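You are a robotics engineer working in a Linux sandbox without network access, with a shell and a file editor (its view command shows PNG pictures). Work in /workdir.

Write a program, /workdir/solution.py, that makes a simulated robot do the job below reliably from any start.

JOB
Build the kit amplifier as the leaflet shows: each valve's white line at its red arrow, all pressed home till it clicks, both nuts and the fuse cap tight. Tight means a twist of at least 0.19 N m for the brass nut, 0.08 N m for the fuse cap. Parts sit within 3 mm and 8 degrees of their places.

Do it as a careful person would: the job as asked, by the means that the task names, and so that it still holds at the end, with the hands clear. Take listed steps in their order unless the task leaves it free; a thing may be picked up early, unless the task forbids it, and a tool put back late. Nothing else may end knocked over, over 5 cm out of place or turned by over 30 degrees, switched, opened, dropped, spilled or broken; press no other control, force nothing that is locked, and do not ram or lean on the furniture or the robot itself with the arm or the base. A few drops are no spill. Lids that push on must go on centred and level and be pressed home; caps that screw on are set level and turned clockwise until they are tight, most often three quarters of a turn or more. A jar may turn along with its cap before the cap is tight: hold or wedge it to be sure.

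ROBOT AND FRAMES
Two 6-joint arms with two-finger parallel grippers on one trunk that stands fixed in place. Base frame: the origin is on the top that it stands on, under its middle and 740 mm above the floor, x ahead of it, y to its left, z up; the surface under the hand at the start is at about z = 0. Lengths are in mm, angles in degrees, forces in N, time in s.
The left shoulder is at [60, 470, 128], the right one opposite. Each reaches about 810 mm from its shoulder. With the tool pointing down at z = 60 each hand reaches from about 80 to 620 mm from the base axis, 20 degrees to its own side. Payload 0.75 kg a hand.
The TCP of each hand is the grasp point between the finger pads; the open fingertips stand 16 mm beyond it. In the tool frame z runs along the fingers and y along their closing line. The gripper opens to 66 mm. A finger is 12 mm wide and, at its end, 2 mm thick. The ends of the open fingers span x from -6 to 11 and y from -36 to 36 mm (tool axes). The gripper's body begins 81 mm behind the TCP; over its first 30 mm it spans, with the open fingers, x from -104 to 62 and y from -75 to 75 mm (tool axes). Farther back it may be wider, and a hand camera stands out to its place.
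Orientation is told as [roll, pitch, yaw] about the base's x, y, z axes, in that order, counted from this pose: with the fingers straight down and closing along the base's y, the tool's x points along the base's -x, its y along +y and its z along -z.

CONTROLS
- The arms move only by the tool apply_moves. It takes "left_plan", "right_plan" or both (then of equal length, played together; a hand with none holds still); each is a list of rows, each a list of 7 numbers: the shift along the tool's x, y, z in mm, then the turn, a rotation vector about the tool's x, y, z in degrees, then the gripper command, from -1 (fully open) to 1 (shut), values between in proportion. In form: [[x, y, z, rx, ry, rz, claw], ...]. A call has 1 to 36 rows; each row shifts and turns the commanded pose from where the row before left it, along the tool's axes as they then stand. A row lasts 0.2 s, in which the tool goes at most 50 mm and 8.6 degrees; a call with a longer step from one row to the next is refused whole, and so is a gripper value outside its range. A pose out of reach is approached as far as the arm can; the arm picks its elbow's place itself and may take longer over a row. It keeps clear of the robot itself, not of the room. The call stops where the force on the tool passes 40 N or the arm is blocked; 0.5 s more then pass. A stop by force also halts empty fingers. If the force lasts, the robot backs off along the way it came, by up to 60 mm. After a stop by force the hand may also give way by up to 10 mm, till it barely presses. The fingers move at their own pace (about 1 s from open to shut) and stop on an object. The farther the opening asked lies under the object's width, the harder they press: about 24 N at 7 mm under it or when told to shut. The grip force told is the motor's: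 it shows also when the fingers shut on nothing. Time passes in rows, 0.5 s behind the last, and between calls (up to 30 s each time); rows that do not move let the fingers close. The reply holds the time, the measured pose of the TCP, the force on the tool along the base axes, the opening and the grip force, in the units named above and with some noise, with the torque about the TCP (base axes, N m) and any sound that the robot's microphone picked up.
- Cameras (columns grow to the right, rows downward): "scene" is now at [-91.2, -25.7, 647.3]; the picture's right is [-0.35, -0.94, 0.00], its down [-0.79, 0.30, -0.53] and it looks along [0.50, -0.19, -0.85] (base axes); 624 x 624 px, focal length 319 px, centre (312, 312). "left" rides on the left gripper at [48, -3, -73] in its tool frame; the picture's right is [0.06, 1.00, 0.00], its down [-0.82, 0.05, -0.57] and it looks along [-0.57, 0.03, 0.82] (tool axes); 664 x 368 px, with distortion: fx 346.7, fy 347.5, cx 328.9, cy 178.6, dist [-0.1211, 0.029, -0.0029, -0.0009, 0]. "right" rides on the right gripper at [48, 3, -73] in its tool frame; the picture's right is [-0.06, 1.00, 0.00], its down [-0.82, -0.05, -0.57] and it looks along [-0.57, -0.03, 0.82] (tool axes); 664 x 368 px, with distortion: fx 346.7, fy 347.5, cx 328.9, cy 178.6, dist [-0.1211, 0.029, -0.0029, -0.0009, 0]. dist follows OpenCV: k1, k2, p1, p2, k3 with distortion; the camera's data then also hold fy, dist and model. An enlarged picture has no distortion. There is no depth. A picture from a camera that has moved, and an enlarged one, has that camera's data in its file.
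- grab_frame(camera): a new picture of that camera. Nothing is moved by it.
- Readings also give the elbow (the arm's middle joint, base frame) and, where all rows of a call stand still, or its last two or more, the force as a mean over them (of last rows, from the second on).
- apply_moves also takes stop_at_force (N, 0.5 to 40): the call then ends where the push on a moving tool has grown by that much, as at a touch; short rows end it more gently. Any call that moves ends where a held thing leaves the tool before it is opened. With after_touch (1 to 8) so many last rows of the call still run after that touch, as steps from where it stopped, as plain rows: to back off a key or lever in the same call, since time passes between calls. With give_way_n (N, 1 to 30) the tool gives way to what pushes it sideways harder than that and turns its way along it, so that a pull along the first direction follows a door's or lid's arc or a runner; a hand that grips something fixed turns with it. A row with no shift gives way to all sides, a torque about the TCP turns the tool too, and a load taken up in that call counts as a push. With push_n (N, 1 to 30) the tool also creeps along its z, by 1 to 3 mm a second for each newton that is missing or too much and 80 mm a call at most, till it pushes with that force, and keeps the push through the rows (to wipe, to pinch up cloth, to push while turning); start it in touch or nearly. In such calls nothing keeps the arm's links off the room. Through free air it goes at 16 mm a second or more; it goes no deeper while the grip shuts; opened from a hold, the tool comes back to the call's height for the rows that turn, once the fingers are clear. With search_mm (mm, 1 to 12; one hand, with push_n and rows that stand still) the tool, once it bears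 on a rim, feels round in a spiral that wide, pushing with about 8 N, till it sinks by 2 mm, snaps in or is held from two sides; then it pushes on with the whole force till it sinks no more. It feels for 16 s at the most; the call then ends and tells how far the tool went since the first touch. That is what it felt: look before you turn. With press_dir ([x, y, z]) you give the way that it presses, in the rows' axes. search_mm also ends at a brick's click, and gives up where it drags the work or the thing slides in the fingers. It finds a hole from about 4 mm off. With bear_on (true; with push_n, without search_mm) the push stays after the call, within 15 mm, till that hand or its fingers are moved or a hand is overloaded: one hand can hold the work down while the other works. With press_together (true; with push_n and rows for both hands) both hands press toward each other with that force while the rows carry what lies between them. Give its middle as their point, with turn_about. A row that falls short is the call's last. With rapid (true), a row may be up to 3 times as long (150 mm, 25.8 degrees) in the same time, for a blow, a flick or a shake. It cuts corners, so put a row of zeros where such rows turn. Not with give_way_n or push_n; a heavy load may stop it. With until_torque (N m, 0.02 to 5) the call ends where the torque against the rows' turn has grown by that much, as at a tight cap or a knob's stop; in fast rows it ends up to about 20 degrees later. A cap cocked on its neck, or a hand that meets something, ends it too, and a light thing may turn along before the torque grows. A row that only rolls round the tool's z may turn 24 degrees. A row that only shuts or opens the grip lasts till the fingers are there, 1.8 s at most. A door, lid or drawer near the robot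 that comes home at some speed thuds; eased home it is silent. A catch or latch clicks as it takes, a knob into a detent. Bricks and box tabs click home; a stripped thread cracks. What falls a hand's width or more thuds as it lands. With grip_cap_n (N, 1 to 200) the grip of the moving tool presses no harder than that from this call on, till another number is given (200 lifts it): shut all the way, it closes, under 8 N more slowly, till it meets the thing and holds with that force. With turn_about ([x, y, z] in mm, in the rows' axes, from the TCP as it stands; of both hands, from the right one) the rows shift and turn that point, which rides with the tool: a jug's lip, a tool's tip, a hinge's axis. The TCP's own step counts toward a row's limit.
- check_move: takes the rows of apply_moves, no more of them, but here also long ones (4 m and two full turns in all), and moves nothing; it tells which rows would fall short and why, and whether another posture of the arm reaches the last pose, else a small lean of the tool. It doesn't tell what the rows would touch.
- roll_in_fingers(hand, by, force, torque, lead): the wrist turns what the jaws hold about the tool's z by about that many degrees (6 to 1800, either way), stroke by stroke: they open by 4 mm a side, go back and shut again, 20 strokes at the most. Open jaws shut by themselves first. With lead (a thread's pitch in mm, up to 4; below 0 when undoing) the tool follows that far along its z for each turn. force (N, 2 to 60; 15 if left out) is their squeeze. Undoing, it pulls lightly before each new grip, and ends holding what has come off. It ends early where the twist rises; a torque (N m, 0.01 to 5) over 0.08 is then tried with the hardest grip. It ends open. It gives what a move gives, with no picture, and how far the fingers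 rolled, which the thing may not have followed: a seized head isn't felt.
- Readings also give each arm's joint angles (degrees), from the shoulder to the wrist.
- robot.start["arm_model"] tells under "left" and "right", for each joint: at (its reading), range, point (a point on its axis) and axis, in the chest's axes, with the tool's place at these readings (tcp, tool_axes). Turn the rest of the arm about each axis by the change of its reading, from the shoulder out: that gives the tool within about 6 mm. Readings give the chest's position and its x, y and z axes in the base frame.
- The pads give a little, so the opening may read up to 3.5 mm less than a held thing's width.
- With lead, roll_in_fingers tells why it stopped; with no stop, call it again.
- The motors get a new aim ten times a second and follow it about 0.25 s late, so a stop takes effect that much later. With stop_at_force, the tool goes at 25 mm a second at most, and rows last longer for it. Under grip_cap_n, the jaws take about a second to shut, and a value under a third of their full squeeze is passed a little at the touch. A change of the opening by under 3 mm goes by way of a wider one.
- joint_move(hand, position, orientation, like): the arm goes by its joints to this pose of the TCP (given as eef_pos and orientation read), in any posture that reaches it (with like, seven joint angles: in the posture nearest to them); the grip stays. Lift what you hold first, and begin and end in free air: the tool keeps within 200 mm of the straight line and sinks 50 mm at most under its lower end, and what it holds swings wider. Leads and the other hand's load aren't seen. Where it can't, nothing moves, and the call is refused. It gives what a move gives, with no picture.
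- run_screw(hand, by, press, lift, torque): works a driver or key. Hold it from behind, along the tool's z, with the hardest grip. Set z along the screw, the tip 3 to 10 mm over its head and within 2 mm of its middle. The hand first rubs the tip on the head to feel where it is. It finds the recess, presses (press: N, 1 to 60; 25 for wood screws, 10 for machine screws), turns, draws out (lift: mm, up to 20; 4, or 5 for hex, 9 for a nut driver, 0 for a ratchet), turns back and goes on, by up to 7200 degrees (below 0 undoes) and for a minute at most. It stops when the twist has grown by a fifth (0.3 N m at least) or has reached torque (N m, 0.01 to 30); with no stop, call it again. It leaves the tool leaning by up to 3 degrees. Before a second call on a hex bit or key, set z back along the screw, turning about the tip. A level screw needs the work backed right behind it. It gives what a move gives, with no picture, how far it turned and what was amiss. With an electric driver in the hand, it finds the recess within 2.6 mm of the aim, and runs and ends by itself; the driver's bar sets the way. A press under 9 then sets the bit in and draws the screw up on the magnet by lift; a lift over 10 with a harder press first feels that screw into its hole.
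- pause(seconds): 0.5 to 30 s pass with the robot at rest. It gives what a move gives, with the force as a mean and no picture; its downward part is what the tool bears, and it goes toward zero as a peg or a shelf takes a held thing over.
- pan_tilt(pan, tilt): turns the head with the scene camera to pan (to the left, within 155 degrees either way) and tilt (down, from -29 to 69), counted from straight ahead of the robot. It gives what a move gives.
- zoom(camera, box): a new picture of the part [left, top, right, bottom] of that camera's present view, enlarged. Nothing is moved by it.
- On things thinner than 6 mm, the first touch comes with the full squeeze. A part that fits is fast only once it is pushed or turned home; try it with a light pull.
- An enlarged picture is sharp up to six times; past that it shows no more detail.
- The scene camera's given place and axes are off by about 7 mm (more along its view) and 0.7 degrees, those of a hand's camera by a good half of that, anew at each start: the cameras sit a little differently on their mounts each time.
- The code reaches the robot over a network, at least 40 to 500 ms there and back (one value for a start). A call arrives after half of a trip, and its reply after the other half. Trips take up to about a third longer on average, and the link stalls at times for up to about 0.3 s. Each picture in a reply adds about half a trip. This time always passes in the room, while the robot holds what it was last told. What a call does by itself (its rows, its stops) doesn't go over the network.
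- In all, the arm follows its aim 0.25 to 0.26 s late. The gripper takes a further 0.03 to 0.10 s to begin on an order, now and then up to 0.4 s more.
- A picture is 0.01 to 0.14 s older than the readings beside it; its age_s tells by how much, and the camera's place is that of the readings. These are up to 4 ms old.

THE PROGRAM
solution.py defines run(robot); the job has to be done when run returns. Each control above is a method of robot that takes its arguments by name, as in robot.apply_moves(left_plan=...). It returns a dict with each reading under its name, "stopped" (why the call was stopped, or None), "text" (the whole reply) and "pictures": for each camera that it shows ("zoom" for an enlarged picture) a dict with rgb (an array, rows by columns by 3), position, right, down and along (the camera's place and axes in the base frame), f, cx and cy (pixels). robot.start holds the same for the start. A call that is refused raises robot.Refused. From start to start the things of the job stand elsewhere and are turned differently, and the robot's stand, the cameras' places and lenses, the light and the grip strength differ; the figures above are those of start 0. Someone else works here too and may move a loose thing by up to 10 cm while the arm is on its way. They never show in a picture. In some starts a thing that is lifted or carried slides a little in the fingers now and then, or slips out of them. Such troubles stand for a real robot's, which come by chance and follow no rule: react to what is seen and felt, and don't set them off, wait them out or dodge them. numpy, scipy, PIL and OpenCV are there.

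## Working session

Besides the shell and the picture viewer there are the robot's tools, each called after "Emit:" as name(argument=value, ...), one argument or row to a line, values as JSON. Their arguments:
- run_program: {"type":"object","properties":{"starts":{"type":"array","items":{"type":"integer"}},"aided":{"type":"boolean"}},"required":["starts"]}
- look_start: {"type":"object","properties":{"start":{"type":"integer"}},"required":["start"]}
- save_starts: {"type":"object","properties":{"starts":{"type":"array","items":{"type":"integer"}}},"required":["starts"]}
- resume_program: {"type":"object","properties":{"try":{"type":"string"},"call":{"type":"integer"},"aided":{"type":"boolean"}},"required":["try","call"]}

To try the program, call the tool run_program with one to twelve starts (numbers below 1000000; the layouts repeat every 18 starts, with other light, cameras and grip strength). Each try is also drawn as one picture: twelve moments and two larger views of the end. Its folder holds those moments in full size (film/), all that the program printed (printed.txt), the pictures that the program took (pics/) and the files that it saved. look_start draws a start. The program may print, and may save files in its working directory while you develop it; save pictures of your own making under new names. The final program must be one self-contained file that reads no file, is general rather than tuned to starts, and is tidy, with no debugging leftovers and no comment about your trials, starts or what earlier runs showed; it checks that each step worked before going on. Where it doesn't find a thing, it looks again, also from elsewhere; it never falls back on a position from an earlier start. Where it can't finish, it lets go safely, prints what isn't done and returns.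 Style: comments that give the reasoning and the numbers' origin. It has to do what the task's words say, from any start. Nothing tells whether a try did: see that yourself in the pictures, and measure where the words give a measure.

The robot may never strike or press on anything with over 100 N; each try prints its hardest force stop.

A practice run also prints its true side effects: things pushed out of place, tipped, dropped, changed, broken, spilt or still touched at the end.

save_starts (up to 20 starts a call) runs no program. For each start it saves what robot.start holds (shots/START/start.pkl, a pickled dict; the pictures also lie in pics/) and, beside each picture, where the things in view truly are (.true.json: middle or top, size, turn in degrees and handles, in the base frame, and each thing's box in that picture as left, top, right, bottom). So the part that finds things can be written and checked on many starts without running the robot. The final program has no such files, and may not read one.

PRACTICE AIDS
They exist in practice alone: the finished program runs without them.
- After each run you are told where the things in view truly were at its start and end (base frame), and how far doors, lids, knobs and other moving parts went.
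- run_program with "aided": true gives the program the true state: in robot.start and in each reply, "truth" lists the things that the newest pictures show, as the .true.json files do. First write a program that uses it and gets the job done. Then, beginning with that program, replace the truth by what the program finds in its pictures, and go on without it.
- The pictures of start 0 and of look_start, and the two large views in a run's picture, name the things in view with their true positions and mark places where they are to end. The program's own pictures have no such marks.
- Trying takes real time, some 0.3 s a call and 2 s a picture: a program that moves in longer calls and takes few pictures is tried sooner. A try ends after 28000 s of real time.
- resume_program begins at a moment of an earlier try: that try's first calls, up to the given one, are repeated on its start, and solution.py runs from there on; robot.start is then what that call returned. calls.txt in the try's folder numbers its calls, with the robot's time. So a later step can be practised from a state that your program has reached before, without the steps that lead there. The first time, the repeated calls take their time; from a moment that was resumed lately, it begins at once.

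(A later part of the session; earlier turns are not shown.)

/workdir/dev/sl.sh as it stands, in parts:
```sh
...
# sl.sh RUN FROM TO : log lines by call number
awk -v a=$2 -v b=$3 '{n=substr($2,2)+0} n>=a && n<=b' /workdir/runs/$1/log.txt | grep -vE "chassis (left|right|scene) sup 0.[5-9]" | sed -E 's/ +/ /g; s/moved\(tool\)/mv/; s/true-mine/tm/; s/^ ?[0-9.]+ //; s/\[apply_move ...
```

Emit:
run_program(
  starts=[90,91,96,100,97,109,114,115,117,121,108,123],
  aided=true,
)

```text
start 90: the program ran to its end; ended at 194 s after 97 calls; force stops 0; side effects: none; picture: runs/024_start90/film.png
truly, at the start (base frame, mm): amplifier chassis middle [218.0, -177.0, 54.0], turned 2.0 degrees; output transformer middle [380.0, 12.0, 22.0], turned -87.0 degrees; output transformer middle [463.0, 97.0, 22.0], turned 137.0 degrees; brass nut middle [249.0, -5.0, 7.0], turned 37.0 degrees; brass nut middle [121.0, 102.0, 7.0], turned 0.0 degrees; plug-in capacitor middle [493.0, 181.0, 29.0], turned -6.0 degrees; plug-in capacitor middle [156.0, -23.0, 29.0], turned -178.0 degrees; rectifier valve middle [435.0, -365.0, 51.0], turned 53.0 degrees; small valve middle [306.0, -335.0, 29.0], turned 123.0 degrees; small valve middle [358.0, -515.0, 19.0], turned -20.0 degrees; valve shield middle [363.0, -315.0, 24.0], turned 83.0 degrees; valve shield middle [176.0, -310.0, 24.0], turned 86.0 degrees; power valve middle [451.0, -423.0, 48.0], turned 0.0 degrees; power valve middle [517.0, -609.0, 48.0], turned 44.0 degrees; fuse cap middle [207.0, -534.0, 15.0], turned -130.0 degrees; pointer knob middle [419.0, 211.0, 10.0], turned -23.0 degrees
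truly, at the end (base frame, mm): amplifier chassis middle [218.0, -177.0, 54.0], turned 2.0 degrees; output transformer middle [380.0, 12.0, 22.0], turned -87.0 degrees; output transformer middle [463.0, 97.0, 22.0], turned 137.0 degrees; fuse middle [310.0, -571.0, 20.0], turned -90.0 degrees; brass nut middle [249.0, -5.0, 7.0], turned 37.0 degrees; brass nut middle [121.0, 102.0, 7.0], turned 0.0 degrees; plug-in capacitor middle [163.0, -117.0, 81.0], turned -42.0 degrees; plug-in capacitor middle [269.0, -113.0, 80.0], turned 24.0 degrees; rectifier valve middle [435.0, -365.0, 51.0], turned 53.0 degrees; small valve middle [306.0, -335.0, 29.0], turned 123.0 degrees; small valve middle [358.0, -515.0, 19.0], turned -20.0 degrees; valve shield middle [363.0, -315.0, 24.0], turned 83.0 degrees; valve shield middle [176.0, -310.0, 24.0], turned 86.0 degrees; power valve middle [451.0, -423.0, 48.0], turned 0.0 degrees; power valve middle [517.0, -609.0, 48.0], turned 44.0 degrees; fuse cap middle [207.0, -534.0, 15.0], turned -130.0 degrees
real 436 cpu 46 sim 194 calls 97 began 04:52 rss 382

start 91: the program ran to its end; ended at 232 s after 107 calls; force stops 0; side effects: none; picture: runs/024_start91/film.png
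truly, at the start (base frame, mm): amplifier chassis middle [215.0, -124.0, 54.0], turned -79.0 degrees; output transformer middle [374.0, 290.0, 22.0], turned 96.0 degrees; output transformer middle [444.0, 17.0, 22.0], turned -101.0 degrees; fuse middle [310.0, -471.0, 20.0], turned -90.0 degrees; brass nut middle [129.0, 82.0, 7.0], turned -86.0 degrees; brass nut middle [140.0, 129.0, 7.0], turned 63.0 degrees; plug-in capacitor middle [447.0, 134.0, 29.0], turned -46.0 degrees; plug-in capacitor middle [518.0, 143.0, 29.0], turned 120.0 degrees; rectifier valve middle [479.0, -404.0, 18.0], turned 107.0 degrees; small valve middle [279.0, -357.0, 29.0], turned -63.0 degrees; small valve middle [310.0, -405.0, 37.0], turned -60.0 degrees; valve shield middle [405.0, -135.0, 24.0], turned -105.0 degrees; valve shield middle [332.0, -569.0, 24.0], turned 45.0 degrees; power valve middle [388.0, -244.0, 48.0], turned -3.0 degrees; power valve middle [395.0, -471.0, 53.0], turned -125.0 degrees; fuse cap middle [201.0, -396.0, 15.0], turned -47.0 degrees
truly, at the end (base frame, mm): amplifier chassis middle [215.0, -124.0, 54.0], turned -79.0 degrees; output transformer middle [374.0, 290.0, 22.0], turned 96.0 degrees; output transformer middle [444.0, 17.0, 22.0], turned -101.0 degrees; fuse middle [310.0, -471.0, 20.0], turned -90.0 degrees; brass nut middle [129.0, 82.0, 7.0], turned -86.0 degrees; brass nut middle [140.0, 129.0, 7.0], turned 63.0 degrees; plug-in capacitor middle [266.0, -62.0, 81.0], turned -69.0 degrees; plug-in capacitor middle [286.0, -165.0, 81.0], turned -109.0 degrees; rectifier valve middle [479.0, -404.0, 18.0], turned 107.0 degrees; small valve middle [279.0, -357.0, 29.0], turned -63.0 degrees; small valve middle [310.0, -405.0,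 37.0], turned -60.0 degrees; valve shield middle [405.0, -135.0, 24.0], turned -105.0 degrees; valve shield middle [332.0, -569.0, 24.0], turned 45.0 degrees; power valve middle [388.0, -244.0, 48.0], turned -3.0 degrees; power valve middle [395.0, -471.0, 53.0], turned -125.0 degrees; fuse cap middle [201.0, -396.0, 15.0], turned -47.0 degrees
real 498 cpu 55 sim 232 calls 107 began 04:53 rss 382

start 96: the program ran to its end; ended at 185 s after 91 calls; force stops 0; side effects: none; picture: runs/024_start96/film.png
truly, at the start (base frame, mm): amplifier chassis middle [250.0, -67.0, 54.0], turned -88.0 degrees; output transformer middle [424.0, 224.0, 22.0], turned 126.0 degrees; output transformer middle [330.0, 169.0, 22.0], turned -29.0 degrees; brass nut middle [169.0, 138.0, 7.0], turned 31.0 degrees; brass nut middle [169.0, 232.0, 7.0], turned 28.0 degrees; plug-in capacitor middle [399.0, 94.0, 29.0], turned -31.0 degrees; plug-in capacitor middle [89.0, 130.0, 29.0], turned 55.0 degrees; rectifier valve middle [498.0, -351.0, 51.0], turned 13.0 degrees; small valve middle [260.0, -289.0, 37.0], turned -110.0 degrees; small valve middle [308.0, -379.0, 19.0], turned -120.0 degrees; valve shield middle [146.0, -369.0, 24.0], turned -102.0 degrees; valve shield middle [4.0, -130.0, 24.0], turned -120.0 degrees; power valve middle [412.0, -335.0, 48.0], turned 58.0 degrees; power valve middle [296.0, -501.0, 48.0], turned -153.0 degrees; fuse cap middle [209.0, -486.0, 15.0], turned -76.0 degrees; pointer knob middle [89.0, 326.0, 10.0], turned 43.0 degrees
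truly, at the end (base frame, mm): amplifier chassis middle [250.0, -67.0, 54.0], turned -88.0 degrees; output transformer middle [424.0, 224.0, 22.0], turned 126.0 degrees; output transformer middle [330.0, 169.0, 22.0], turned -29.0 degrees; fuse middle [260.0, -421.0, 20.0], turned -90.0 degrees; brass nut middle [169.0, 138.0, 7.0], turned 31.0 degrees; brass nut middle [169.0, 232.0, 7.0], turned 28.0 degrees; plug-in capacitor middle [310.0, -13.0, 80.0], turned -60.0 degrees; plug-in capacitor middle [315.0, -118.0, 80.0], turned 117.0 degrees; rectifier valve middle [498.0, -351.0, 51.0], turned 13.0 degrees; small valve middle [260.0, -289.0, 37.0], turned -110.0 degrees; small valve middle [308.0, -379.0, 19.0], turned -120.0 degrees; valve shield middle [146.0, -369.0, 24.0], turned -102.0 degrees; valve shield middle [4.0, -130.0, 24.0], turned -120.0 degrees; power valve middle [412.0, -335.0, 48.0], turned 58.0 degrees; power valve middle [296.0, -501.0, 48.0], turned -153.0 degrees; fuse cap middle [209.0, -486.0, 15.0], turned -76.0 degrees
real 408 cpu 41 sim 184 calls 91 began 04:53 rss 380

start 100: the program ran to its end; ended at 227 s after 111 calls; force stops 0; side effects: none; picture: runs/024_start100/film.png
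truly, at the start (base frame, mm): amplifier chassis middle [285.0, -74.0, 54.0], turned -99.0 degrees; output transformer middle [370.0, 245.0, 22.0], turned 110.0 degrees; output transformer middle [298.0, 392.0, 22.0], turned 79.0 degrees; brass nut middle [113.0, 119.0, 7.0], turned -152.0 degrees; brass nut middle [4.0, 167.0, 7.0], turned 58.0 degrees; plug-in capacitor middle [203.0, 267.0, 29.0], turned -124.0 degrees; plug-in capacitor middle [509.0, 138.0, 29.0], turned 14.0 degrees; rectifier valve middle [345.0, -355.0, 57.0], turned -75.0 degrees; small valve middle [260.0, -289.0, 37.0], turned -110.0 degrees; small valve middle [105.0, -238.0, 29.0], turned -79.0 degrees; valve shield middle [89.0, -360.0, 24.0], turned -140.0 degrees; valve shield middle [298.0, -480.0, 24.0], turned -113.0 degrees; power valve middle [410.0, -309.0, 48.0], turned -6.0 degrees; power valve middle [457.0, -437.0, 48.0], turned 33.0 degrees; fuse cap middle [178.0, -389.0, 15.0], turned 78.0 degrees; pointer knob middle [395.0, 162.0, 10.0], turned 22.0 degrees
truly, at the end (base frame, mm): amplifier chassis middle [285.0, -74.0, 54.0], turned -99.0 degrees; output transformer middle [370.0, 245.0, 22.0], turned 110.0 degrees; output transformer middle [298.0, 392.0, 22.0], turned 79.0 degrees; brass nut middle [113.0, 119.0, 7.0], turned -152.0 degrees; brass nut middle [4.0, 167.0, 7.0], turned 58.0 degrees; plug-in capacitor middle [338.0, -136.0, 80.0], turned -22.0 degrees; plug-in capacitor middle [354.0, -31.0, 81.0], turned -22.0 degrees; rectifier valve middle [345.0, -355.0, 57.0], turned -75.0 degrees; small valve middle [260.0, -289.0, 37.0], turned -110.0 degrees; small valve middle [105.0, -238.0, 29.0], turned -79.0 degrees; valve shield middle [89.0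, -360.0, 24.0], turned -140.0 degrees; valve shield middle [298.0, -480.0, 24.0], turned -113.0 degrees; power valve middle [410.0, -309.0, 48.0], turned -6.0 degrees; power valve middle [457.0, -437.0, 48.0], turned 33.0 degrees; fuse cap middle [178.0, -389.0, 15.0], turned 78.0 degrees; pointer knob middle [395.0, 162.0, 10.0], turned 22.0 degrees
real 430 cpu 38 sim 226 calls 111 began 04:52 rss 380

start 97: the program ran to its end; ended at 56 s after 30 calls; force stops 0; side effects: none; picture: runs/024_start97/film.png
truly, at the start (base frame, mm): amplifier chassis middle [303.0, -8.0, 54.0], turned -90.0 degrees; output transformer middle [93.0, 88.0, 22.0], turned 91.0 degrees; output transformer middle [512.0, 348.0, 22.0], turned -40.0 degrees; fuse middle [310.0, -371.0, 20.0], turned -90.0 degrees; brass nut middle [54.0, 147.0, 7.0], turned -82.0 degrees; brass nut middle [205.0, 210.0, 7.0], turned 98.0 degrees; plug-in capacitor middle [117.0, 9.0, 29.0], turned -94.0 degrees; plug-in capacitor middle [227.0, 386.0, 29.0], turned 114.0 degrees; rectifier valve middle [525.0, -282.0, 51.0], turned -23.0 degrees; small valve middle [285.0, -205.0, 29.0], turned 179.0 degrees; small valve middle [357.0, -267.0, 19.0], turned -4.0 degrees; valve shield middle [206.0, -451.0, 24.0], turned 43.0 degrees; valve shield middle [449.0, -127.0, 24.0], turned 16.0 degrees; power valve middle [455.0, -229.0, 48.0], turned 177.0 degrees; power valve middle [395.0, -371.0, 53.0], turned -125.0 degrees; fuse cap middle [217.0, -332.0, 15.0], turned -54.0 degrees
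truly, at the end (base frame, mm): amplifier chassis middle [303.0, -8.0, 54.0], turned -90.0 degrees; output transformer middle [93.0, 88.0, 22.0], turned 91.0 degrees; output transformer middle [512.0, 348.0, 22.0], turned -40.0 degrees; fuse middle [310.0, -371.0, 20.0], turned -90.0 degrees; brass nut middle [54.0, 147.0, 7.0], turned -82.0 degrees; brass nut middle [205.0, 210.0, 7.0], turned 98.0 degrees; plug-in capacitor middle [117.0, 9.0, 29.0], turned -94.0 degrees; plug-in capacitor middle [227.0, 386.0, 29.0], turned 114.0 degrees; rectifier valve middle [525.0, -282.0, 51.0], turned -23.0 degrees; small valve middle [285.0, -205.0, 29.0], turned 179.0 degrees; small valve middle [357.0, -267.0, 19.0], turned -4.0 degrees; valve shield middle [206.0, -451.0, 24.0], turned 43.0 degrees; valve shield middle [449.0, -127.0, 24.0], turned 16.0 degrees; power valve middle [455.0, -229.0, 48.0], turned 177.0 degrees; power valve middle [395.0, -371.0, 53.0], turned -125.0 degrees; fuse cap middle [217.0, -332.0, 15.0], turned -54.0 degrees
Stopping: the right hand's camera does not make out the chassis
Not done: capacitor
real 111 cpu 6 sim 56 calls 30 began 04:52 rss 161

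start 109: the program ran to its end; ended at 284 s after 179 calls; force stops 0; side effects: none; picture: runs/024_start109/film.png
truly, at the start (base frame, mm): amplifier chassis middle [215.0, -124.0, 54.0], turned -79.0 degrees; output transformer middle [374.0, 289.0, 22.0], turned 96.0 degrees; output transformer middle [444.0, 17.0, 22.0], turned -101.0 degrees; fuse middle [310.0, -471.0, 20.0], turned -90.0 degrees; brass nut middle [129.0, 82.0, 7.0], turned -86.0 degrees; brass nut middle [140.0, 129.0, 7.0], turned 63.0 degrees; plug-in capacitor middle [448.0, 134.0, 29.0], turned -46.0 degrees; plug-in capacitor middle [518.0, 142.0, 29.0], turned 120.0 degrees; rectifier valve middle [479.0, -404.0, 18.0], turned 107.0 degrees; small valve middle [279.0, -357.0, 29.0], turned -63.0 degrees; small valve middle [310.0, -405.0, 37.0], turned -60.0 degrees; valve shield middle [405.0, -135.0, 24.0], turned -105.0 degrees; valve shield middle [332.0, -569.0, 24.0], turned 45.0 degrees; power valve middle [388.0, -245.0, 48.0], turned -3.0 degrees; power valve middle [395.0, -471.0, 53.0], turned -125.0 degrees; fuse cap middle [200.0, -397.0, 15.0], turned -47.0 degrees
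truly, at the end (base frame, mm): amplifier chassis middle [215.0, -124.0, 54.0], turned -79.0 degrees; output transformer middle [374.0, 289.0, 22.0], turned 96.0 degrees; output transformer middle [444.0, 17.0, 22.0], turned -101.0 degrees; brass nut middle [129.0, 82.0, 7.0], turned -86.0 degrees; brass nut middle [140.0, 129.0, 7.0], turned 63.0 degrees; plug-in capacitor middle [448.0, 134.0, 29.0], turned -46.0 degrees; plug-in capacitor middle [518.0, 142.0, 29.0], turned 120.0 degrees; rectifier valve middle [479.0, -404.0, 18.0], turned 107.0 degrees; small valve middle [279.0, -357.0, 29.0], turned -63.0 degrees; small valve middle [310.0, -405.0, 37.0], turned -60.0 degrees; valve shield middle [405.0, -135.0, 24.0], turned -105.0 degrees; valve shield middle [332.0, -569.0, 24.0], turned 45.0 degrees; power valve middle [388.0, -245.0, 48.0], turned -3.0 degrees; power valve middle [395.0, -471.0, 53.0], turned -125.0 degrees; fuse cap middle [170.0, -250.0, 75.0], turned -3.0 degrees; pointer knob middle [375.0, 102.0, 10.0], turned -44.0 degrees
real 607 cpu 44 sim 284 calls 179 began 04:52 rss 380

start 114: the program ran to its end; ended at 645 s after 249 calls; force stops 0; side effects: none; picture: runs/024_start114/film.png
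truly, at the start (base frame, mm): amplifier chassis middle [250.0, -67.0, 54.0], turned -88.0 degrees; output transformer middle [424.0, 224.0, 22.0], turned 126.0 degrees; output transformer middle [330.0, 169.0, 22.0], turned -29.0 degrees; brass nut middle [169.0, 138.0, 7.0], turned 31.0 degrees; brass nut middle [169.0, 232.0, 7.0], turned 28.0 degrees; plug-in capacitor middle [399.0, 94.0, 29.0], turned -31.0 degrees; plug-in capacitor middle [89.0, 130.0, 29.0], turned 55.0 degrees; rectifier valve middle [498.0, -351.0, 51.0], turned 13.0 degrees; small valve middle [260.0, -289.0, 37.0], turned -110.0 degrees; small valve middle [308.0, -379.0, 19.0], turned -120.0 degrees; valve shield middle [146.0, -369.0, 24.0], turned -102.0 degrees; valve shield middle [4.0, -130.0, 24.0], turned -120.0 degrees; power valve middle [412.0, -335.0, 48.0], turned 58.0 degrees; power valve middle [296.0, -501.0, 48.0], turned -153.0 degrees; fuse cap middle [209.0, -486.0, 15.0], turned -76.0 degrees; pointer knob middle [89.0, 326.0, 10.0], turned 43.0 degrees
truly, at the end (base frame, mm): amplifier chassis middle [250.0, -67.0, 54.0], turned -88.0 degrees; output transformer middle [424.0, 224.0, 22.0], turned 126.0 degrees; output transformer middle [330.0, 169.0, 22.0], turned -29.0 degrees; brass nut middle [169.0, 138.0, 7.0], turned 31.0 degrees; brass nut middle [169.0, 232.0, 7.0], turned 28.0 degrees; plug-in capacitor middle [399.0, 94.0, 29.0], turned -31.0 degrees; plug-in capacitor middle [89.0, 130.0, 29.0], turned 55.0 degrees; rectifier valve middle [498.0, -351.0, 51.0], turned 13.0 degrees; small valve middle [260.0, -289.0, 37.0], turned -110.0 degrees; small valve middle [308.0, -379.0, 19.0], turned -120.0 degrees; valve shield middle [146.0, -369.0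, 24.0], turned -102.0 degrees; valve shield middle [4.0, -130.0, 24.0], turned -120.0 degrees; power valve middle [412.0, -335.0, 48.0], turned 58.0 degrees; power valve middle [296.0, -501.0, 48.0], turned -153.0 degrees; fuse cap middle [209.0, -486.0, 15.0], turned -76.0 degrees; pointer knob middle [89.0, 326.0, 10.0], turned 43.0 degrees
fuse: dropped on purpose
fuse: no way is found to take it to its place
fuse: no way is found to take it to its place
fuse: no way is found to take it to its place
fuse: no way is found to take it to its place
fuse: no way is found to take it to its place
fuse: no way is found to take it to its place
fuse: no way is found to take it to its place
Not done: fuse
real 1167 cpu 210 sim 644 calls 249 began 04:53 rss 538

start 115: the program ran to its end; ended at 466 s after 193 calls; force stops 0; side effects: none; picture: runs/024_start115/film.png
truly, at the start (base frame, mm): amplifier chassis middle [303.0, -8.0, 54.0], turned -90.0 degrees; output transformer middle [93.0, 88.0, 22.0], turned 91.0 degrees; output transformer middle [512.0, 348.0, 22.0], turned -40.0 degrees; fuse middle [310.0, -371.0, 20.0], turned -90.0 degrees; brass nut middle [54.0, 147.0, 7.0], turned -82.0 degrees; brass nut middle [205.0, 210.0, 7.0], turned 98.0 degrees; plug-in capacitor middle [117.0, 9.0, 29.0], turned -94.0 degrees; plug-in capacitor middle [227.0, 386.0, 29.0], turned 114.0 degrees; rectifier valve middle [525.0, -282.0, 51.0], turned -23.0 degrees; small valve middle [285.0, -205.0, 29.0], turned 179.0 degrees; small valve middle [357.0, -267.0, 19.0], turned -4.0 degrees; valve shield middle [206.0, -451.0, 24.0], turned 43.0 degrees; valve shield middle [449.0, -127.0, 24.0], turned 16.0 degrees; power valve middle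 [455.0, -229.0, 48.0], turned 177.0 degrees; power valve middle [395.0, -371.0, 53.0], turned -125.0 degrees; fuse cap middle [217.0, -332.0, 15.0], turned -54.0 degrees
truly, at the end (base frame, mm): amplifier chassis middle [303.0, -8.0, 54.0], turned -90.0 degrees; output transformer middle [93.0, 88.0, 22.0], turned 91.0 degrees; output transformer middle [512.0, 348.0, 22.0], turned -40.0 degrees; fuse middle [310.0, -371.0, 20.0], turned -90.0 degrees; brass nut middle [54.0, 147.0, 7.0], turned -82.0 degrees; brass nut middle [205.0, 210.0, 7.0], turned 98.0 degrees; plug-in capacitor middle [117.0, 9.0, 29.0], turned -94.0 degrees; plug-in capacitor middle [227.0, 386.0, 29.0], turned 114.0 degrees; rectifier valve middle [525.0, -282.0, 51.0], turned -23.0 degrees; small valve middle [285.0, -205.0, 29.0], turned 179.0 degrees; small valve middle [357.0, -267.0, 19.0], turned -4.0 degrees; valve shield middle [206.0, -451.0, 24.0], turned 43.0 degrees; valve shield middle [449.0, -127.0, 24.0], turned 16.0 degrees; power valve middle [455.0, -229.0, 48.0], turned 177.0 degrees; power valve middle [395.0, -371.0, 53.0], turned -125.0 degrees; fuse cap middle [217.0, -332.0, 15.0], turned -54.0 degrees
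fuse: the fuse is not where it was seen
fuse: the fuse is not where it was seen
fuse: the fuse is not where it was seen
fuse: the fuse is not where it was seen
fuse: the fuse is not where it was seen
fuse: no way is found to take it to its place
fuse: the fuse is not where it was seen
fuse: no way is found to take it to its place
Not done: fuse
real 1015 cpu 256 sim 451 calls 193 began 04:52 rss 536

start 117: the program ran to its end; ended at 493 s after 205 calls; force stops 0; side effects: none; picture: runs/024_start117/film.png
truly, at the start (base frame, mm): amplifier chassis middle [310.0, -70.0, 54.0], turned -90.0 degrees; output transformer middle [37.0, 200.0, 22.0], turned -52.0 degrees; output transformer middle [170.0, -100.0, 22.0], turned -1.0 degrees; fuse middle [310.0, -421.0, 20.0], turned -90.0 degrees; brass nut middle [81.0, -3.0, 7.0], turned -164.0 degrees; brass nut middle [374.0, 163.0, 7.0], turned 66.0 degrees; plug-in capacitor middle [460.0, 50.0, 29.0], turned -106.0 degrees; plug-in capacitor middle [457.0, -164.0, 29.0], turned -48.0 degrees; rectifier valve middle [528.0, -367.0, 51.0], turned 145.0 degrees; small valve middle [310.0, -289.0, 37.0], turned -110.0 degrees; small valve middle [310.0, -355.0, 37.0], turned -60.0 degrees; valve shield middle [455.0, -286.0, 24.0], turned 53.0 degrees; valve shield middle [422.0, -504.0, 24.0], turned 82.0 degrees; power valve middle [357.0, -277.0, 48.0], turned 129.0 degrees; power valve middle [473.0, -471.0, 48.0], turned -9.0 degrees; fuse cap middle [197.0, -424.0, 15.0], turned 117.0 degrees
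truly, at the end (base frame, mm): amplifier chassis middle [310.0, -70.0, 54.0], turned -90.0 degrees; output transformer middle [37.0, 200.0, 22.0], turned -52.0 degrees; output transformer middle [170.0, -100.0, 22.0], turned -1.0 degrees; fuse middle [268.0, -159.0, 53.0], turned -143.0 degrees; brass nut middle [81.0, -3.0, 7.0], turned -164.0 degrees; brass nut middle [374.0, 163.0, 7.0], turned 66.0 degrees; plug-in capacitor middle [460.0, 50.0, 29.0], turned -106.0 degrees; plug-in capacitor middle [457.0, -164.0, 29.0], turned -48.0 degrees; rectifier valve middle [528.0, -367.0, 51.0], turned 145.0 degrees; small valve middle [310.0, -289.0, 37.0], turned -110.0 degrees; small valve middle [310.0, -355.0, 37.0], turned -60.0 degrees; valve shield middle [455.0, -286.0, 24.0], turned 53.0 degrees; valve shield middle [422.0, -504.0, 24.0], turned 82.0 degrees; power valve middle [357.0, -277.0, 48.0], turned 129.0 degrees; power valve middle [473.0, -471.0, 48.0], turned -9.0 degrees; fuse cap middle [197.0, -424.0, 15.0], turned 117.0 degrees
fuse: dropped on purpose
fuse: the fuse is not where it was seen
fuse: no way is found to take it to its place
fuse: the fuse does not go home
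real 968 cpu 107 sim 492 calls 205 began 04:52 rss 513

start 121: the program ran to its end; ended at 375 s after 178 calls; force stops 0; side effects: none; picture: runs/024_start121/film.png
truly, at the start (base frame, mm): amplifier chassis middle [297.0, -33.0, 54.0], turned -87.0 degrees; output transformer middle [445.0, 49.0, 22.0], turned -88.0 degrees; output transformer middle [263.0, 360.0, 22.0], turned 131.0 degrees; fuse middle [310.0, -371.0, 20.0], turned -90.0 degrees; brass nut middle [217.0, 183.0, 7.0], turned 82.0 degrees; brass nut middle [21.0, 191.0, 7.0], turned 67.0 degrees; plug-in capacitor middle [99.0, 13.0, 29.0], turned 29.0 degrees; plug-in capacitor middle [392.0, 246.0, 29.0], turned 142.0 degrees; rectifier valve middle [475.0, -280.0, 51.0], turned 38.0 degrees; small valve middle [310.0, -239.0, 37.0], turned -110.0 degrees; small valve middle [235.0, -317.0, 29.0], turned 117.0 degrees; valve shield middle [84.0, -205.0, 24.0], turned 20.0 degrees; valve shield middle [148.0, -119.0, 24.0], turned -60.0 degrees; power valve middle [457.0, -192.0, 48.0], turned -70.0 degrees; power valve middle [536.0, -384.0, 48.0], turned 126.0 degrees; fuse cap middle [256.0, -397.0, 15.0], turned -94.0 degrees
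truly, at the end (base frame, mm): amplifier chassis middle [297.0, -33.0, 54.0], turned -87.0 degrees; output transformer middle [445.0, 49.0, 22.0], turned -88.0 degrees; output transformer middle [263.0, 360.0, 22.0], turned 131.0 degrees; fuse middle [300.0, -171.0, 53.0], turned 70.0 degrees; brass nut middle [217.0, 183.0, 7.0], turned 82.0 degrees; brass nut middle [21.0, 191.0, 7.0], turned 67.0 degrees; plug-in capacitor middle [99.0, 13.0, 29.0], turned 29.0 degrees; plug-in capacitor middle [392.0, 246.0, 29.0], turned 142.0 degrees; rectifier valve middle [475.0, -280.0, 51.0], turned 38.0 degrees; small valve middle [310.0, -239.0, 37.0], turned -110.0 degrees; small valve middle [235.0, -317.0, 29.0], turned 117.0 degrees; valve shield middle [84.0, -205.0, 24.0], turned 20.0 degrees; valve shield middle [148.0, -119.0, 24.0], turned -60.0 degrees; power valve middle [457.0, -192.0, 48.0], turned -70.0 degrees; power valve middle [536.0, -384.0, 48.0], turned 126.0 degrees; fuse cap middle [256.0, -397.0, 15.0], turned -94.0 degrees
fuse: dropped on purpose
fuse: the fuse is not where it was seen
fuse: the fuse is not at its place
fuse: no way is found to take it to its place
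fuse: no way is found to take it to its place
fuse: the fuse is not where it was seen
fuse: the fingers do not hold the fuse
fuse: the fuse is not where it was seen
Not done: fuse
real 819 cpu 155 sim 375 calls 178 began 04:53 rss 517

start 108: the program ran to its end; ended at 656 s after 316 calls; force stops 0; side effects: none; picture: runs/024_start108/film.png
truly, at the start (base frame, mm): amplifier chassis middle [218.0, -177.0, 54.0], turned 2.0 degrees; output transformer middle [380.0, 12.0, 22.0], turned -87.0 degrees; output transformer middle [463.0, 98.0, 22.0], turned 137.0 degrees; fuse middle [310.0, -571.0, 20.0], turned -90.0 degrees; brass nut middle [249.0, -5.0, 7.0], turned 37.0 degrees; brass nut middle [121.0, 102.0, 7.0], turned 0.0 degrees; plug-in capacitor middle [493.0, 181.0, 29.0], turned -5.0 degrees; plug-in capacitor middle [156.0, -23.0, 29.0], turned -178.0 degrees; rectifier valve middle [435.0, -365.0, 51.0], turned 53.0 degrees; small valve middle [306.0, -335.0, 29.0], turned 123.0 degrees; small valve middle [358.0, -514.0, 19.0], turned -20.0 degrees; valve shield middle [363.0, -315.0, 24.0], turned 83.0 degrees; valve shield middle [176.0, -310.0, 24.0], turned 86.0 degrees; power valve middle [452.0, -422.0, 48.0], turned 0.0 degrees; power valve middle [518.0, -609.0, 48.0], turned 44.0 degrees; fuse cap middle [207.0, -534.0, 15.0], turned -130.0 degrees
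truly, at the end (base frame, mm): amplifier chassis middle [218.0, -177.0, 54.0], turned 2.0 degrees; output transformer middle [380.0, 12.0, 22.0], turned -87.0 degrees; output transformer middle [463.0, 98.0, 22.0], turned 137.0 degrees; fuse middle [310.0, -571.0, 20.0], turned -90.0 degrees; brass nut middle [249.0, -5.0, 7.0], turned 37.0 degrees; brass nut middle [121.0, 102.0, 7.0], turned 0.0 degrees; plug-in capacitor middle [493.0, 181.0, 29.0], turned -5.0 degrees; plug-in capacitor middle [156.0, -23.0, 29.0], turned -178.0 degrees; rectifier valve middle [435.0, -365.0, 51.0], turned 53.0 degrees; small valve middle [253.0, -184.0, 80.0], turned 4.0 degrees; small valve middle [183.0, -186.0, 80.0], turned 1.0 degrees; valve shield middle [253.0, -184.0, 74.0], turned -25.0 degrees; valve shield middle [183.0, -186.0, 74.0], turned 158.0 degrees; power valve middle [452.0, -422.0, 48.0], turned 0.0 degrees; power valve middle [518.0, -609.0, 48.0], turned 44.0 degrees; fuse cap middle [207.0, -534.0, 15.0], turned -130.0 degrees
small valve: the small valve is not where it was seen
small valve: no way is found to take it to its place
valve shield: the valve shield is not where it was seen
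real 1245 cpu 186 sim 656 calls 316 began 04:52 rss 527

start 123: the program ran to its end; ended at 655 s after 378 calls; force stops 0; side effects: none; picture: runs/024_start123/film.png
truly, at the start (base frame, mm): amplifier chassis middle [320.0, -4.0, 54.0], turned -90.0 degrees; output transformer middle [136.0, 78.0, 22.0], turned 140.0 degrees; output transformer middle [426.0, 243.0, 22.0], turned 45.0 degrees; fuse middle [310.0, -371.0, 20.0], turned -90.0 degrees; brass nut middle [220.0, 204.0, 7.0], turned -95.0 degrees; brass nut middle [81.0, 251.0, 7.0], turned -87.0 degrees; plug-in capacitor middle [462.0, -70.0, 29.0], turned -168.0 degrees; plug-in capacitor middle [57.0, 304.0, 29.0], turned -31.0 degrees; rectifier valve middle [481.0, -298.0, 18.0], turned 95.0 degrees; small valve middle [164.0, -138.0, 29.0], turned 64.0 degrees; small valve middle [256.0, -378.0, 11.0], turned 102.0 degrees; valve shield middle [235.0, -414.0, 24.0], turned -140.0 degrees; valve shield middle [122.0, -209.0, 24.0], turned 18.0 degrees; power valve middle [395.0, -239.0, 53.0], turned -65.0 degrees; power valve middle [446.0, -420.0, 48.0], turned -164.0 degrees; fuse cap middle [43.0, -314.0, 15.0], turned -151.0 degrees
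truly, at the end (base frame, mm): amplifier chassis middle [320.0, -4.0, 54.0], turned -90.0 degrees; output transformer middle [136.0, 78.0, 22.0], turned 140.0 degrees; output transformer middle [426.0, 243.0, 22.0], turned 45.0 degrees; fuse middle [310.0, -371.0, 20.0], turned -90.0 degrees; brass nut middle [220.0, 204.0, 7.0], turned -95.0 degrees; brass nut middle [81.0, 251.0, 7.0], turned -87.0 degrees; plug-in capacitor middle [462.0, -70.0, 29.0], turned -168.0 degrees; plug-in capacitor middle [57.0, 304.0, 29.0], turned -31.0 degrees; rectifier valve middle [481.0, -298.0, 18.0], turned 95.0 degrees; small valve middle [312.0, -39.0, 80.0], turned -90.0 degrees; small valve middle [311.0, 31.0, 80.0], turned -91.0 degrees; valve shield middle [311.0, 31.0, 74.0], turned 99.0 degrees; valve shield middle [312.0, -39.0, 74.0], turned 101.0 degrees; power valve middle [395.0, -239.0, 53.0], turned -65.0 degrees; power valve middle [446.0, -420.0, 48.0], turned -164.0 degrees; fuse cap middle [43.0, -314.0, 15.0], turned -151.0 degrees
real 1179 cpu 89 sim 654 calls 378 began 04:52 rss 382
```

```bash
cd /workdir; cat runs/024_start97/log.txt | cut -c1-170; echo; cat runs/024_start115/log.txt | head -60 | cut -c1-170
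```

```text
   9.5 #7    chassis scene sup 0.84 hits 537 [ 0.7 -0.5  2.3  0.  -0.8  0.5]  () 
  15.0 #9    chassis left sup 0.87 hits 466 [ 9.7 -0.5 -1.5  0.5  0.2 -5.1]  () 
  18.6 #11    chassis left sup 0.83 hits 415 [-3.7  2.2 -0.1  0.3  0.1  0. ]  () 
  22.2 #13    chassis left sup 0.89 hits 418 [-1.4  0.1 -0.9 -0.1  0.1  0.1]  () 
  25.8 #15    chassis left sup 0.88 hits 408 [ 0.9 -0.7  0.4  0.1 -0.1  0. ]  () 
  29.1 #17    chassis left sup 0.83 hits 430 [ 0.  -0.2  0.3 -0.  -0.  -0. ]  () 
  37.1 #20    chassis right sup 0.52 hits 271 [-1.3  6.4 -5.7  2.5 -2.3  5.4] UNSOUND () 
  40.4 #22    chassis right sup 0.34 hits 166 [ 9.  -0.9 -7.6  1.6 -2.5  5.6] UNSOUND () 
  44.1 #24    chassis right sup 0.32 hits 149 [-2.1  4.6 -0.6  3.1 -1.3  6.4] UNSOUND () 
  47.7 #26    chassis right sup 0.57 hits 285 [-5.  11.4 -1.9  1.4 -0.9  6.5] UNSOUND () 
  51.2 #28    chassis right sup 0.84 hits 443 [ -3.4   2.6 -10.8   1.8  -1.3   5.3]  () 
  55.5 #29 TROUBLE the right hand's camera does not make out the chassis ['calibrate', 'build', 'run', 'run', '<module>']

   9.6 #7    chassis scene sup 0.86 hits 550 [ 0.2 -4.2  7.3 -0.   0.1  0.3]  () 
  15.3 #9    chassis left sup 0.88 hits 468 [ 7.6 -7.7 -4.7  0.3  0.6 -4.8]  () 
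  18.7 #11    chassis left sup 0.75 hits 398 [ 1.4 -1.1 -0.3  0.1 -0.   0. ]  () 
  22.4 #13    chassis left sup 0.89 hits 407 [-1.1  1.8 -0.3  0.3  0.3  0.2]  () 
  26.1 #15    chassis left sup 0.88 hits 411 [ 1.5  0.2  0.7  0.3 -0.1  0. ]  () 
  29.5 #17    chassis left sup 0.86 hits 450 [ 0.1 -0.1  0.2 -0.  -0.  -0.1]  () 
  37.6 #20    chassis right sup 0.90 hits 466 [ 4.2  7.4 -1.7  2.5 -1.9  5.7]  () 
  41.4 #22    chassis right sup 0.91 hits 437 [-1.3  1.2 -0.7  0.4 -0.1 -0. ]  () 
  44.9 #24    chassis right sup 0.93 hits 423 [-1.7  0.3 -0.4  0.  -0.1  0.1]  () 
  48.6 #26    chassis right sup 0.85 hits 422 [ 0.   0.2  0.5  0.1 -0.1 -0. ]  () 
  52.0 #28    chassis right sup 0.87 hits 446 [-0.2  0.1  0.3 -0.1  0.1 -0. ]  () 
  56.2 #29 SURVEY
  56.2 #31    chassis scene sup 0.86 hits 546 [ 1.5 -0.2  0.1  0.  -0.   0.3]  () 
  56.2 #39    missing [] racks 3 leaflets 1 fallen ['small valve'] min score 0.60
  56.2 #39 PICK fuse right at [ 313.3 -369.6   20. ] lean 0 tilt 0 open 24.0 score 0.62
  94.8 #41    look locate 0.28 moved(tool) [ 4.2  3.5 -0. ] turn 0.0 w 23.5 true-mine [0.1 5.7 0. ] yaw -90 tilt 0 z [4.0, 36.0]
  94.8 #42 TROUBLE the fuse is not where it was seen ['locate', 'pick', 'deliver', 'advance', 'build']
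  94.8 #42 RECOVER
  94.8 #42 SURVEY
 104.8 #45    chassis scene sup 0.86 hits 549 [ 0.  -0.   0.1  0.  -0.  -0. ]  () 
 104.8 #53    missing [] racks 3 leaflets 1 fallen ['small valve'] min score 0.60
 104.8 #53 PICK fuse right at [ 291.6 -214.8   16. ] lean 0 tilt 25 open 24.0 score 0.62
 117.3 #55    look locate 0.11 moved(tool) [-0.4 -0.7  0.2] turn 0.0 w 23.5 no truth
 117.3 #56 TROUBLE the fuse is not where it was seen ['locate', 'pick', 'deliver', 'advance', 'build']
 117.3 #56 RECOVER
 117.3 #56 SURVEY
 127.6 #59    chassis scene sup 0.87 hits 552 [ 0.  0.  0.  0. -0. -0.]  () 
 127.6 #67    missing [] racks 3 leaflets 1 fallen ['small valve', 'fuse'] min score 0.60
 127.6 #67 PICK fuse left at [435.1 126.2   5.7] lean 80 tilt 90 open 24.0 score 0.75
 151.4 #69    look locate -0.34 moved(tool) [11.8  0.7 -2.2] turn 0.0 w 24.4 no truth
 151.4 #71 TROUBLE the fuse is not where it was seen ['locate', 'pick', 'deliver', 'advance', 'build']
 151.4 #71 RECOVER
 151.4 #71 SURVEY
 161.4 #74    chassis scene sup 0.86 hits 551 [ 0.  0.  0.  0. -0. -0.]  () 
 161.4 #82    missing [] racks 3 leaflets 1 fallen ['small valve'] min score 0.50
 161.4 #82 PICK fuse right at [ 318.7 -210.6   16. ] lean 0 tilt 0 open 24.0 score 0.50
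 182.8 #84    look locate 0.03 moved(tool) [-0.7 -1.2  0. ] turn 0.0 w 23.5 no truth
 182.8 #85 TROUBLE the fuse is not where it was seen ['locate', 'pick', 'deliver', 'advance', 'build']
 182.8 #85 RECOVER
 182.8 #85 SURVEY
 191.9 #88    chassis scene sup 0.87 hits 552 [ 0.  0.  0.  0. -0. -0.]  () 
 191.9 #96    missing ['fuse'] racks 3 leaflets 1 fallen ['small valve'] min score 0.60
 191.9 #96 SEARCH fuse
 387.4 #138 PICK fuse right at [ 287.6 -221.    16. ] lean 0 tilt 12 open 24.0 score 0.46
 396.4 #140    look locate 0.15 moved(tool) [ 6.8 -4.5 -1.4] turn 0.0 w 23.6 no truth
 396.4 #141 TROUBLE the fuse is not where it was seen ['locate', 'pick', 'deliver', 'advance', 'build']
 396.4 #141 RECOVER
 396.4 #141 SURVEY
 404.8 #144    chassis scene sup 0.86 hits 551 [ 0.  0. -0. -0. -0. -0.]  () 
 404.8 #152    missing [] racks 3 leaflets 1 fallen ['small valve', 'fuse'] min score 0.55
 404.8 #152 TROUBLE no way is found to take it to its place ['deliver', 'advance', 'build', 'run', 'run']
 404.8 #152 RECOVER
 404.8 #152 SURVEY
 404.8 #154    chassis scene sup 0.87 hits 552 [ 0. -0. -0.  0. -0.  0.]  () 
 404.8 #162    missing ['fuse'] racks 3 leaflets 1 fallen ['small valve'] min score 0.60
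 404.8 #162 SEARCH fuse
 434.9 #165       [check_move] right hand would fall short: row 10 (row 10: the arm would meet the robot's body; short by 18.0 mm and 0.0 degrees; another posture of the 
 434.9 #165     permits False r 115 z 34 lean 45
 434.9 #166       [check_move] right hand would fall short: row 10, 11 (row 10: the arm would meet the robot's body; short by 9.0 mm and 0.0 degrees; another posture of t
 434.9 #166     permits False r 115 z 23 lean 45
```

```bash
cd /workdir && for s in 90 91 96 100; do echo == $s; grep -E "PICK|dip|wring|nudge|lower|press|inserted|mounted|hold " runs/024_start$s/log.txt | sed -E 's/ +/ /g; s/^ ?[0-9.]+ //; s/true-mine/tm/' | cut -c1-125; done
```

```text
== 90
#39 PICK capacitor right at [156.8 -24.5 29. ] lean 0 tilt 0 open 46.0 score 0.91
#51 look check_hold 0.80 moved(tool) [-0.4 -0. -0.1] turn 1.1 w 26.5 tm [0.7 0.9 1.5] yaw -178 tilt 1 z [67.0, 126.0]
#51 hold [-0.3 0. 0.1 0.2 0.3 -0. ] tm [0.6 0.8 1.7] yaw -178 tilt 1 z [67.0, 126.0]
#58 dip(6) -2.2 miss [ 0.2 -0.3] [ 0.1 0.1 6. 0.5 -0.3 0.1] F [-1.3, -2.4, -1.8] [0.06, -0.07, 0.02] w 26.2 
#59 wring [ 0. -0. -0.3 -0.2 0.1 -0.1] F [-1.3, -0.9, 1.2] [0.03, 0.15, 0.0] w 26.2 
#59 inserted True ['snap'] tool lean 0
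#63 mounted tm [0.2 0.2 0.5] yaw 22 tilt 1 z [51.0, 110.0] likeness 0.81
#63 PICK capacitor left at [491.3 181.1 29. ] lean 0 tilt 25 open 46.0 score 0.94
#76 look check_hold 0.71 moved(tool) [1.1 0.3 0.1] turn 0.5 w 26.5 tm [ 0.9 -1.8 -0.9] yaw -5 tilt 0 z [69.0, 127.0]
#76 hold [ 1. 0.1 0.1 -0.5 0.3 0. ] tm [ 0.9 -1.8 -0.9] yaw -5 tilt 0 z [69.0, 127.0]
#85 dip(8) -1.3 miss [1. 0.5] [-0.1 0.3 6.9 0. -0.2 -0.3] F [-0.5, 2.4, 0.3] [-0.09, 0.09, 0.01] w 26.5 
#86 wring [ 5. -3.2 1.7 -0.7 -1.7 -0.2] F [0.2, -1.8, 9.1] [0.25, -0.13, -0.06] w 26.5 
#87 wring [ 5.1 -3.2 1.5 -1.1 -1.9 -0.5] F [0.1, 3.7, 11.9] [0.21, -0.08, -0.2] w 26.5 
#88 lower -2 [ 2.9 -1.5 2.4 -0.4 -0.6 -0. ] F [1.0, -4.0, 0.4] [-0.1, -0.07, 0.0] w 26.5 
#89 press 11 [ 4.5 -2.8 1.6 -0.9 -1.3 -0.2] F [0.31, -1.7, 8.84] [0.41, -0.01, -0.03] w 26.5 unsynced
#90 press 8 {'search_mm': 5} [ 1.4 -0.8 0.8 -1.8 -2.3 -0.1] F [-0.32, 1.79, 9.62] [-0.17, 0.05, -0.01] w 26.5 unsynced
#90 inserted True ['snap'] tool lean 28
#95 mounted tm [ 0.1 -0.1 1.5] yaw -44 tilt 1 z [52.0, 110.0] likeness 0.72
== 91
#39 PICK capacitor left at [447. 136.3 29. ] lean 0 tilt 12 open 46.0 score 0.90
#54 look check_hold 0.73 moved(tool) [-0.2 0.7 -0.2] turn 0.8 w 26.8 tm [ 0.4 -1.1 -0.6] yaw -46 tilt 1 z [68.0, 127.0]
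#54 hold [-0.4 1. -0.1 0.8 0.4 -0. ] tm [ 0.4 -1.1 -0.6] yaw -46 tilt 1 z [68.0, 127.0]
#61 dip(6) 1.5 miss [ 0.3 -0.2] [ 1.2 -0.9 9.7 0. -0.2 0.4] F [-1.8, 5.4, -2.8] [-0.19, -0.05, -0.07] w 26.8 
#62 wring [ 4.3 -6.1 4.9 -1.4 -1.8 -0.2] F [3.9, -7.9, 7.0] [0.13, 0.0, -0.09] w 26.7 
#63 wring [ 4.8 -6.6 4. -1.8 -1.9 -0.2] F [-0.7, 3.9, 2.9] [-0.26, 0.01, -0.02] w 26.7 
#64 wring [ 4.3 -6.1 2.5 -1.5 -1.7 0. ] F [-3.2, 7.0, 4.3] [-0.19, -0.03, -0.03] w 26.7 
#65 wring [ 4.6 -6.1 1.7 -1.7 -1.9 -0.4] F [-2.6, 7.1, 4.1] [-0.2, -0.07, -0.12] w 26.7 
#66 wring [ 4.3 -5.5 0.9 -1.5 -2. -0.2] F [-1.6, 6.0, 2.8] [-0.17, -0.1, -0.12] w 26.7 
#67 wring [ 4. -5.4 -0.2 -1.6 -2. -0.2] F [-2.1, 6.3, 2.8] [-0.17, 0.02, -0.16] w 26.7 
#67 inserted True ['snap'] tool lean 15
#71 mounted tm [ 0.3 -1.9 1.5] yaw 10 tilt 4 z [50.0, 111.0] likeness 0.50
#71 PICK capacitor left at [518. 145.2 29. ] lean 0 tilt 12 open 46.0 score 0.88
#80 look check_hold 0.71 moved(tool) [1.2 0.9 0. ] turn 0.3 w 26.5 tm [ 1.6 -1.4 -0.7] yaw 120 tilt 0 z [14.0, 72.0]
#80 hold [ 1.2 1. 0. 0. -0.3 -0. ] tm [ 1.6 -1.4 -0.7] yaw 120 tilt 0 z [14.0, 72.0]
#82 dip(2) 0.8 miss [0. 0.2] F [-0.6, 1.7, 0.4] [0.03, 0.08, -0.07] w 26.5 
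#84 PICK capacitor right at [345.3 -4.5 29. ] lean 0 tilt 0 open 46.0 score 0.88
#94 look check_hold 0.79 moved(tool) [ 0.5 -1.6 0.1] turn 0.2 w 26.7 tm [ 0.5 -0.1 0.5] yaw 120 tilt 1 z [68.0, 127.0]
#94 hold [ 0.5 -1.5 0.1 0.1 0.1 0. ] tm [ 0.5 -0.1 0.5] yaw 120 tilt 1 z [68.0, 127.0]
#99 dip(4) -1.7 miss [0.2 0. ] [ 0. -1.4 6.5 -0.3 0.1 0.2] F [-0.2, 0.4, 2.1] [-0.08, 0.02, -0.03] w 26.7 
#100 wring [ 0. -1.7 3.7 -0.6 -0.1 -0.3] F [-0.7, -1.1, 6.0] [-0.21, 0.11, -0.12] w 26.7 
#101 wring [ 0. -1.6 1.1 -0.7 -0.1 -0.2] F [-1.9, -3.8, 3.9] [0.0, 0.05, -0.14] w 26.7 
#101 inserted True ['snap'] tool lean 1
#105 mounted tm [ 0. -0.8 1.5] yaw -30 tilt 1 z [52.0, 110.0] likeness 0.82
== 96
#39 PICK capacitor left at [406.8 88.2 29. ] lean 0 tilt 12 open 46.0 score 0.89
#51 look check_hold 0.66 moved(tool) [ 1.3 0.1 -0.2] turn 1.3 w 26.2 tm [ 2.2 -2.9 -3.1] yaw -32 tilt 1 z [64.0, 122.0]
#51 hold [-1.6 0.1 6.6 -0.5 2.7 0. ] tm [1.8 0.6 2.8] yaw -32 tilt 1 z [64.0, 122.0]
#57 dip(5) -2.5 miss [-0.3 0.2] [ 0. -0.1 5.7 0.6 0.4 -0.4] F [0.4, 0.7, -1.9] [-0.06, -0.15, -0.02] w 26.2 
#58 wring [ 1.9 -3.5 -1. -0.8 -0.8 -0.3] F [-3.3, 6.5, 2.0] [-0.17, -0.02, -0.13] w 26.2 
#58 inserted True ['snap'] tool lean 16
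#62 mounted tm [-0.1 -1.1 0.5] yaw 28 tilt 2 z [51.0, 110.0] likeness 0.67
#62 PICK capacitor right at [ 97. 127.2 29. ] lean 0 tilt 12 open 46.0 score 0.92
#75 look check_hold 0.71 moved(tool) [ 0.4 0. -0.1] turn 0.9 w 26.5 tm [ 0.6 1.2 -0.3] yaw 55 tilt 1 z [66.0, 125.0]
#75 hold [ 0.2 0.2 -0.1 0.6 0.7 -0. ] tm [ 0.6 1.2 -0.3] yaw 55 tilt 1 z [66.0, 125.0]
#84 dip(8) -1.4 miss [ 0.4 -0.8] [ 0. -0.8 6.8 0.2 0.6 -0.2] F [-3.7, -3.2, -2.4] [0.09, -0.14, -0.03] w 26.5 
#85 wring [ 0. -0.6 0.5 -0.1 -0.3 -0.2] F [-4.7, -4.7, 2.1] [0.01, -0.02, -0.15] w 26.5 
#85 inserted True ['snap'] tool lean 13
#89 mounted tm [ 1.2 -0.2 0.5] yaw -155 tilt 1 z [51.0, 110.0] likeness 0.70
== 100
#39 PICK capacitor left at [507.1 143.6 29. ] lean 0 tilt 12 open 46.0 score 0.92
#55 look check_hold 0.70 moved(tool) [ 0.5 -0.6 -0. ] turn 1.0 w 26.5 tm [ 1.8 -1.7 -2.2] yaw 15 tilt 0 z [66.0, 124.0]
#55 hold [ 0.5 -0.2 0.4 0.1 -0.6 0. ] tm [ 1.3 -1.6 -1.8] yaw 15 tilt 0 z [66.0, 124.0]
#62 dip(6) 1.2 miss [ 0.2 -0.1] [ 0.2 -0.3 9.4 -0.2 -0.2 0.1] F [-1.8, 2.2, 3.0] [0.14, 0.11, 0.02] w 26.5 
#63 wring [ 4.1 -2.6 4.4 -0.8 -1.9 -0.2] F [-2.1, 2.8, 3.6] [-0.21, -0.1, -0.08] w 26.5 
#64 wring [ 4.3 -2.5 3.5 -0.9 -2.4 -0.3] F [2.8, -2.8, 10.7] [0.18, 0.04, -0.04] w 26.5 
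#65 wring [ 4.1 -2.3 3.2 -0.9 -2.2 -0.3] F [-3.1, 6.0, 7.2] [-0.12, 0.01, -0.04] w 26.5 
#66 lower -2 [ 3.3 -1.8 3.3 -0.6 -1.2 0.1] F [0.0, -2.3, 0.2] [-0.29, -0.09, 0.06] w 26.5 
#67 press 11 [ 3.8 -2.1 3.1 -0.7 -1.7 0.1] F [1.45, -3.26, 9.56] [0.26, 0.23, 0.04] w 26.5 unsynced
#68 press 8 {'search_mm': 5} [ 0.8 -0.5 2.3 -0.8 -2.7 0.3] F [-1.4, 2.24, 10.46] [-0.06, 0.01, 0.01] w 26.5 unsynced
#68 inserted True ['snap'] tool lean 14
#73 mounted tm [-0.5 0.3 1.5] yaw 77 tilt 1 z [52.0, 110.0] likeness 0.76
#73 PICK capacitor left at [197.9 268. 29. ] lean 0 tilt 12 open 46.0 score 0.87
#85 look check_hold 0.77 moved(tool) [ 0.1 -0. 0. ] turn 0.4 w 26.3 tm [ 1.1 1.1 -1.3] yaw -123 tilt 1 z [14.0, 74.0]
#85 hold [ 0.1 0.1 0.1 0.4 0. -0. ] tm [ 1.1 1.1 -1.3] yaw -123 tilt 1 z [14.0, 74.0]
#87 dip(2) 1.5 miss [0.7 0.1] F [0.2, -0.3, 0.5] [0.12, 0.02, -0.01] w 26.3 
#89 PICK capacitor right at [ 75.4 -96.2 29. ] lean 0 tilt 0 open 46.0 score 0.87
#100 look check_hold 0.73 moved(tool) [-0.5 -0. 0. ] turn 0.4 w 26.3 tm [-0.8 0.7 0.4] yaw -123 tilt 1 z [68.0, 127.0]
#100 hold [-0.3 -0. -0.1 -0. -0.5 0. ] tm [-0.8 0.7 0.3] yaw -123 tilt 1 z [68.0, 127.0]
#104 dip(3) -1.9 miss [-0.4 0.2] [-0. 0.1 6.3 0.6 0.1 -0.7] F [-2.0, -2.8, -1.4] [0.06, -0.18, 0.02] w 26.3 
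#105 wring [ 0.4 0.1 -0.1 -0.1 -0.2 -0.4] F [-3.1, -3.3, 3.7] [0.0, 0.03, -0.14] w 26.3 
#105 inserted True ['snap'] tool lean 0
#109 mounted tm [0.1 0. 0.5] yaw 77 tilt 0 z [51.0, 109.0] likeness 0.79
```

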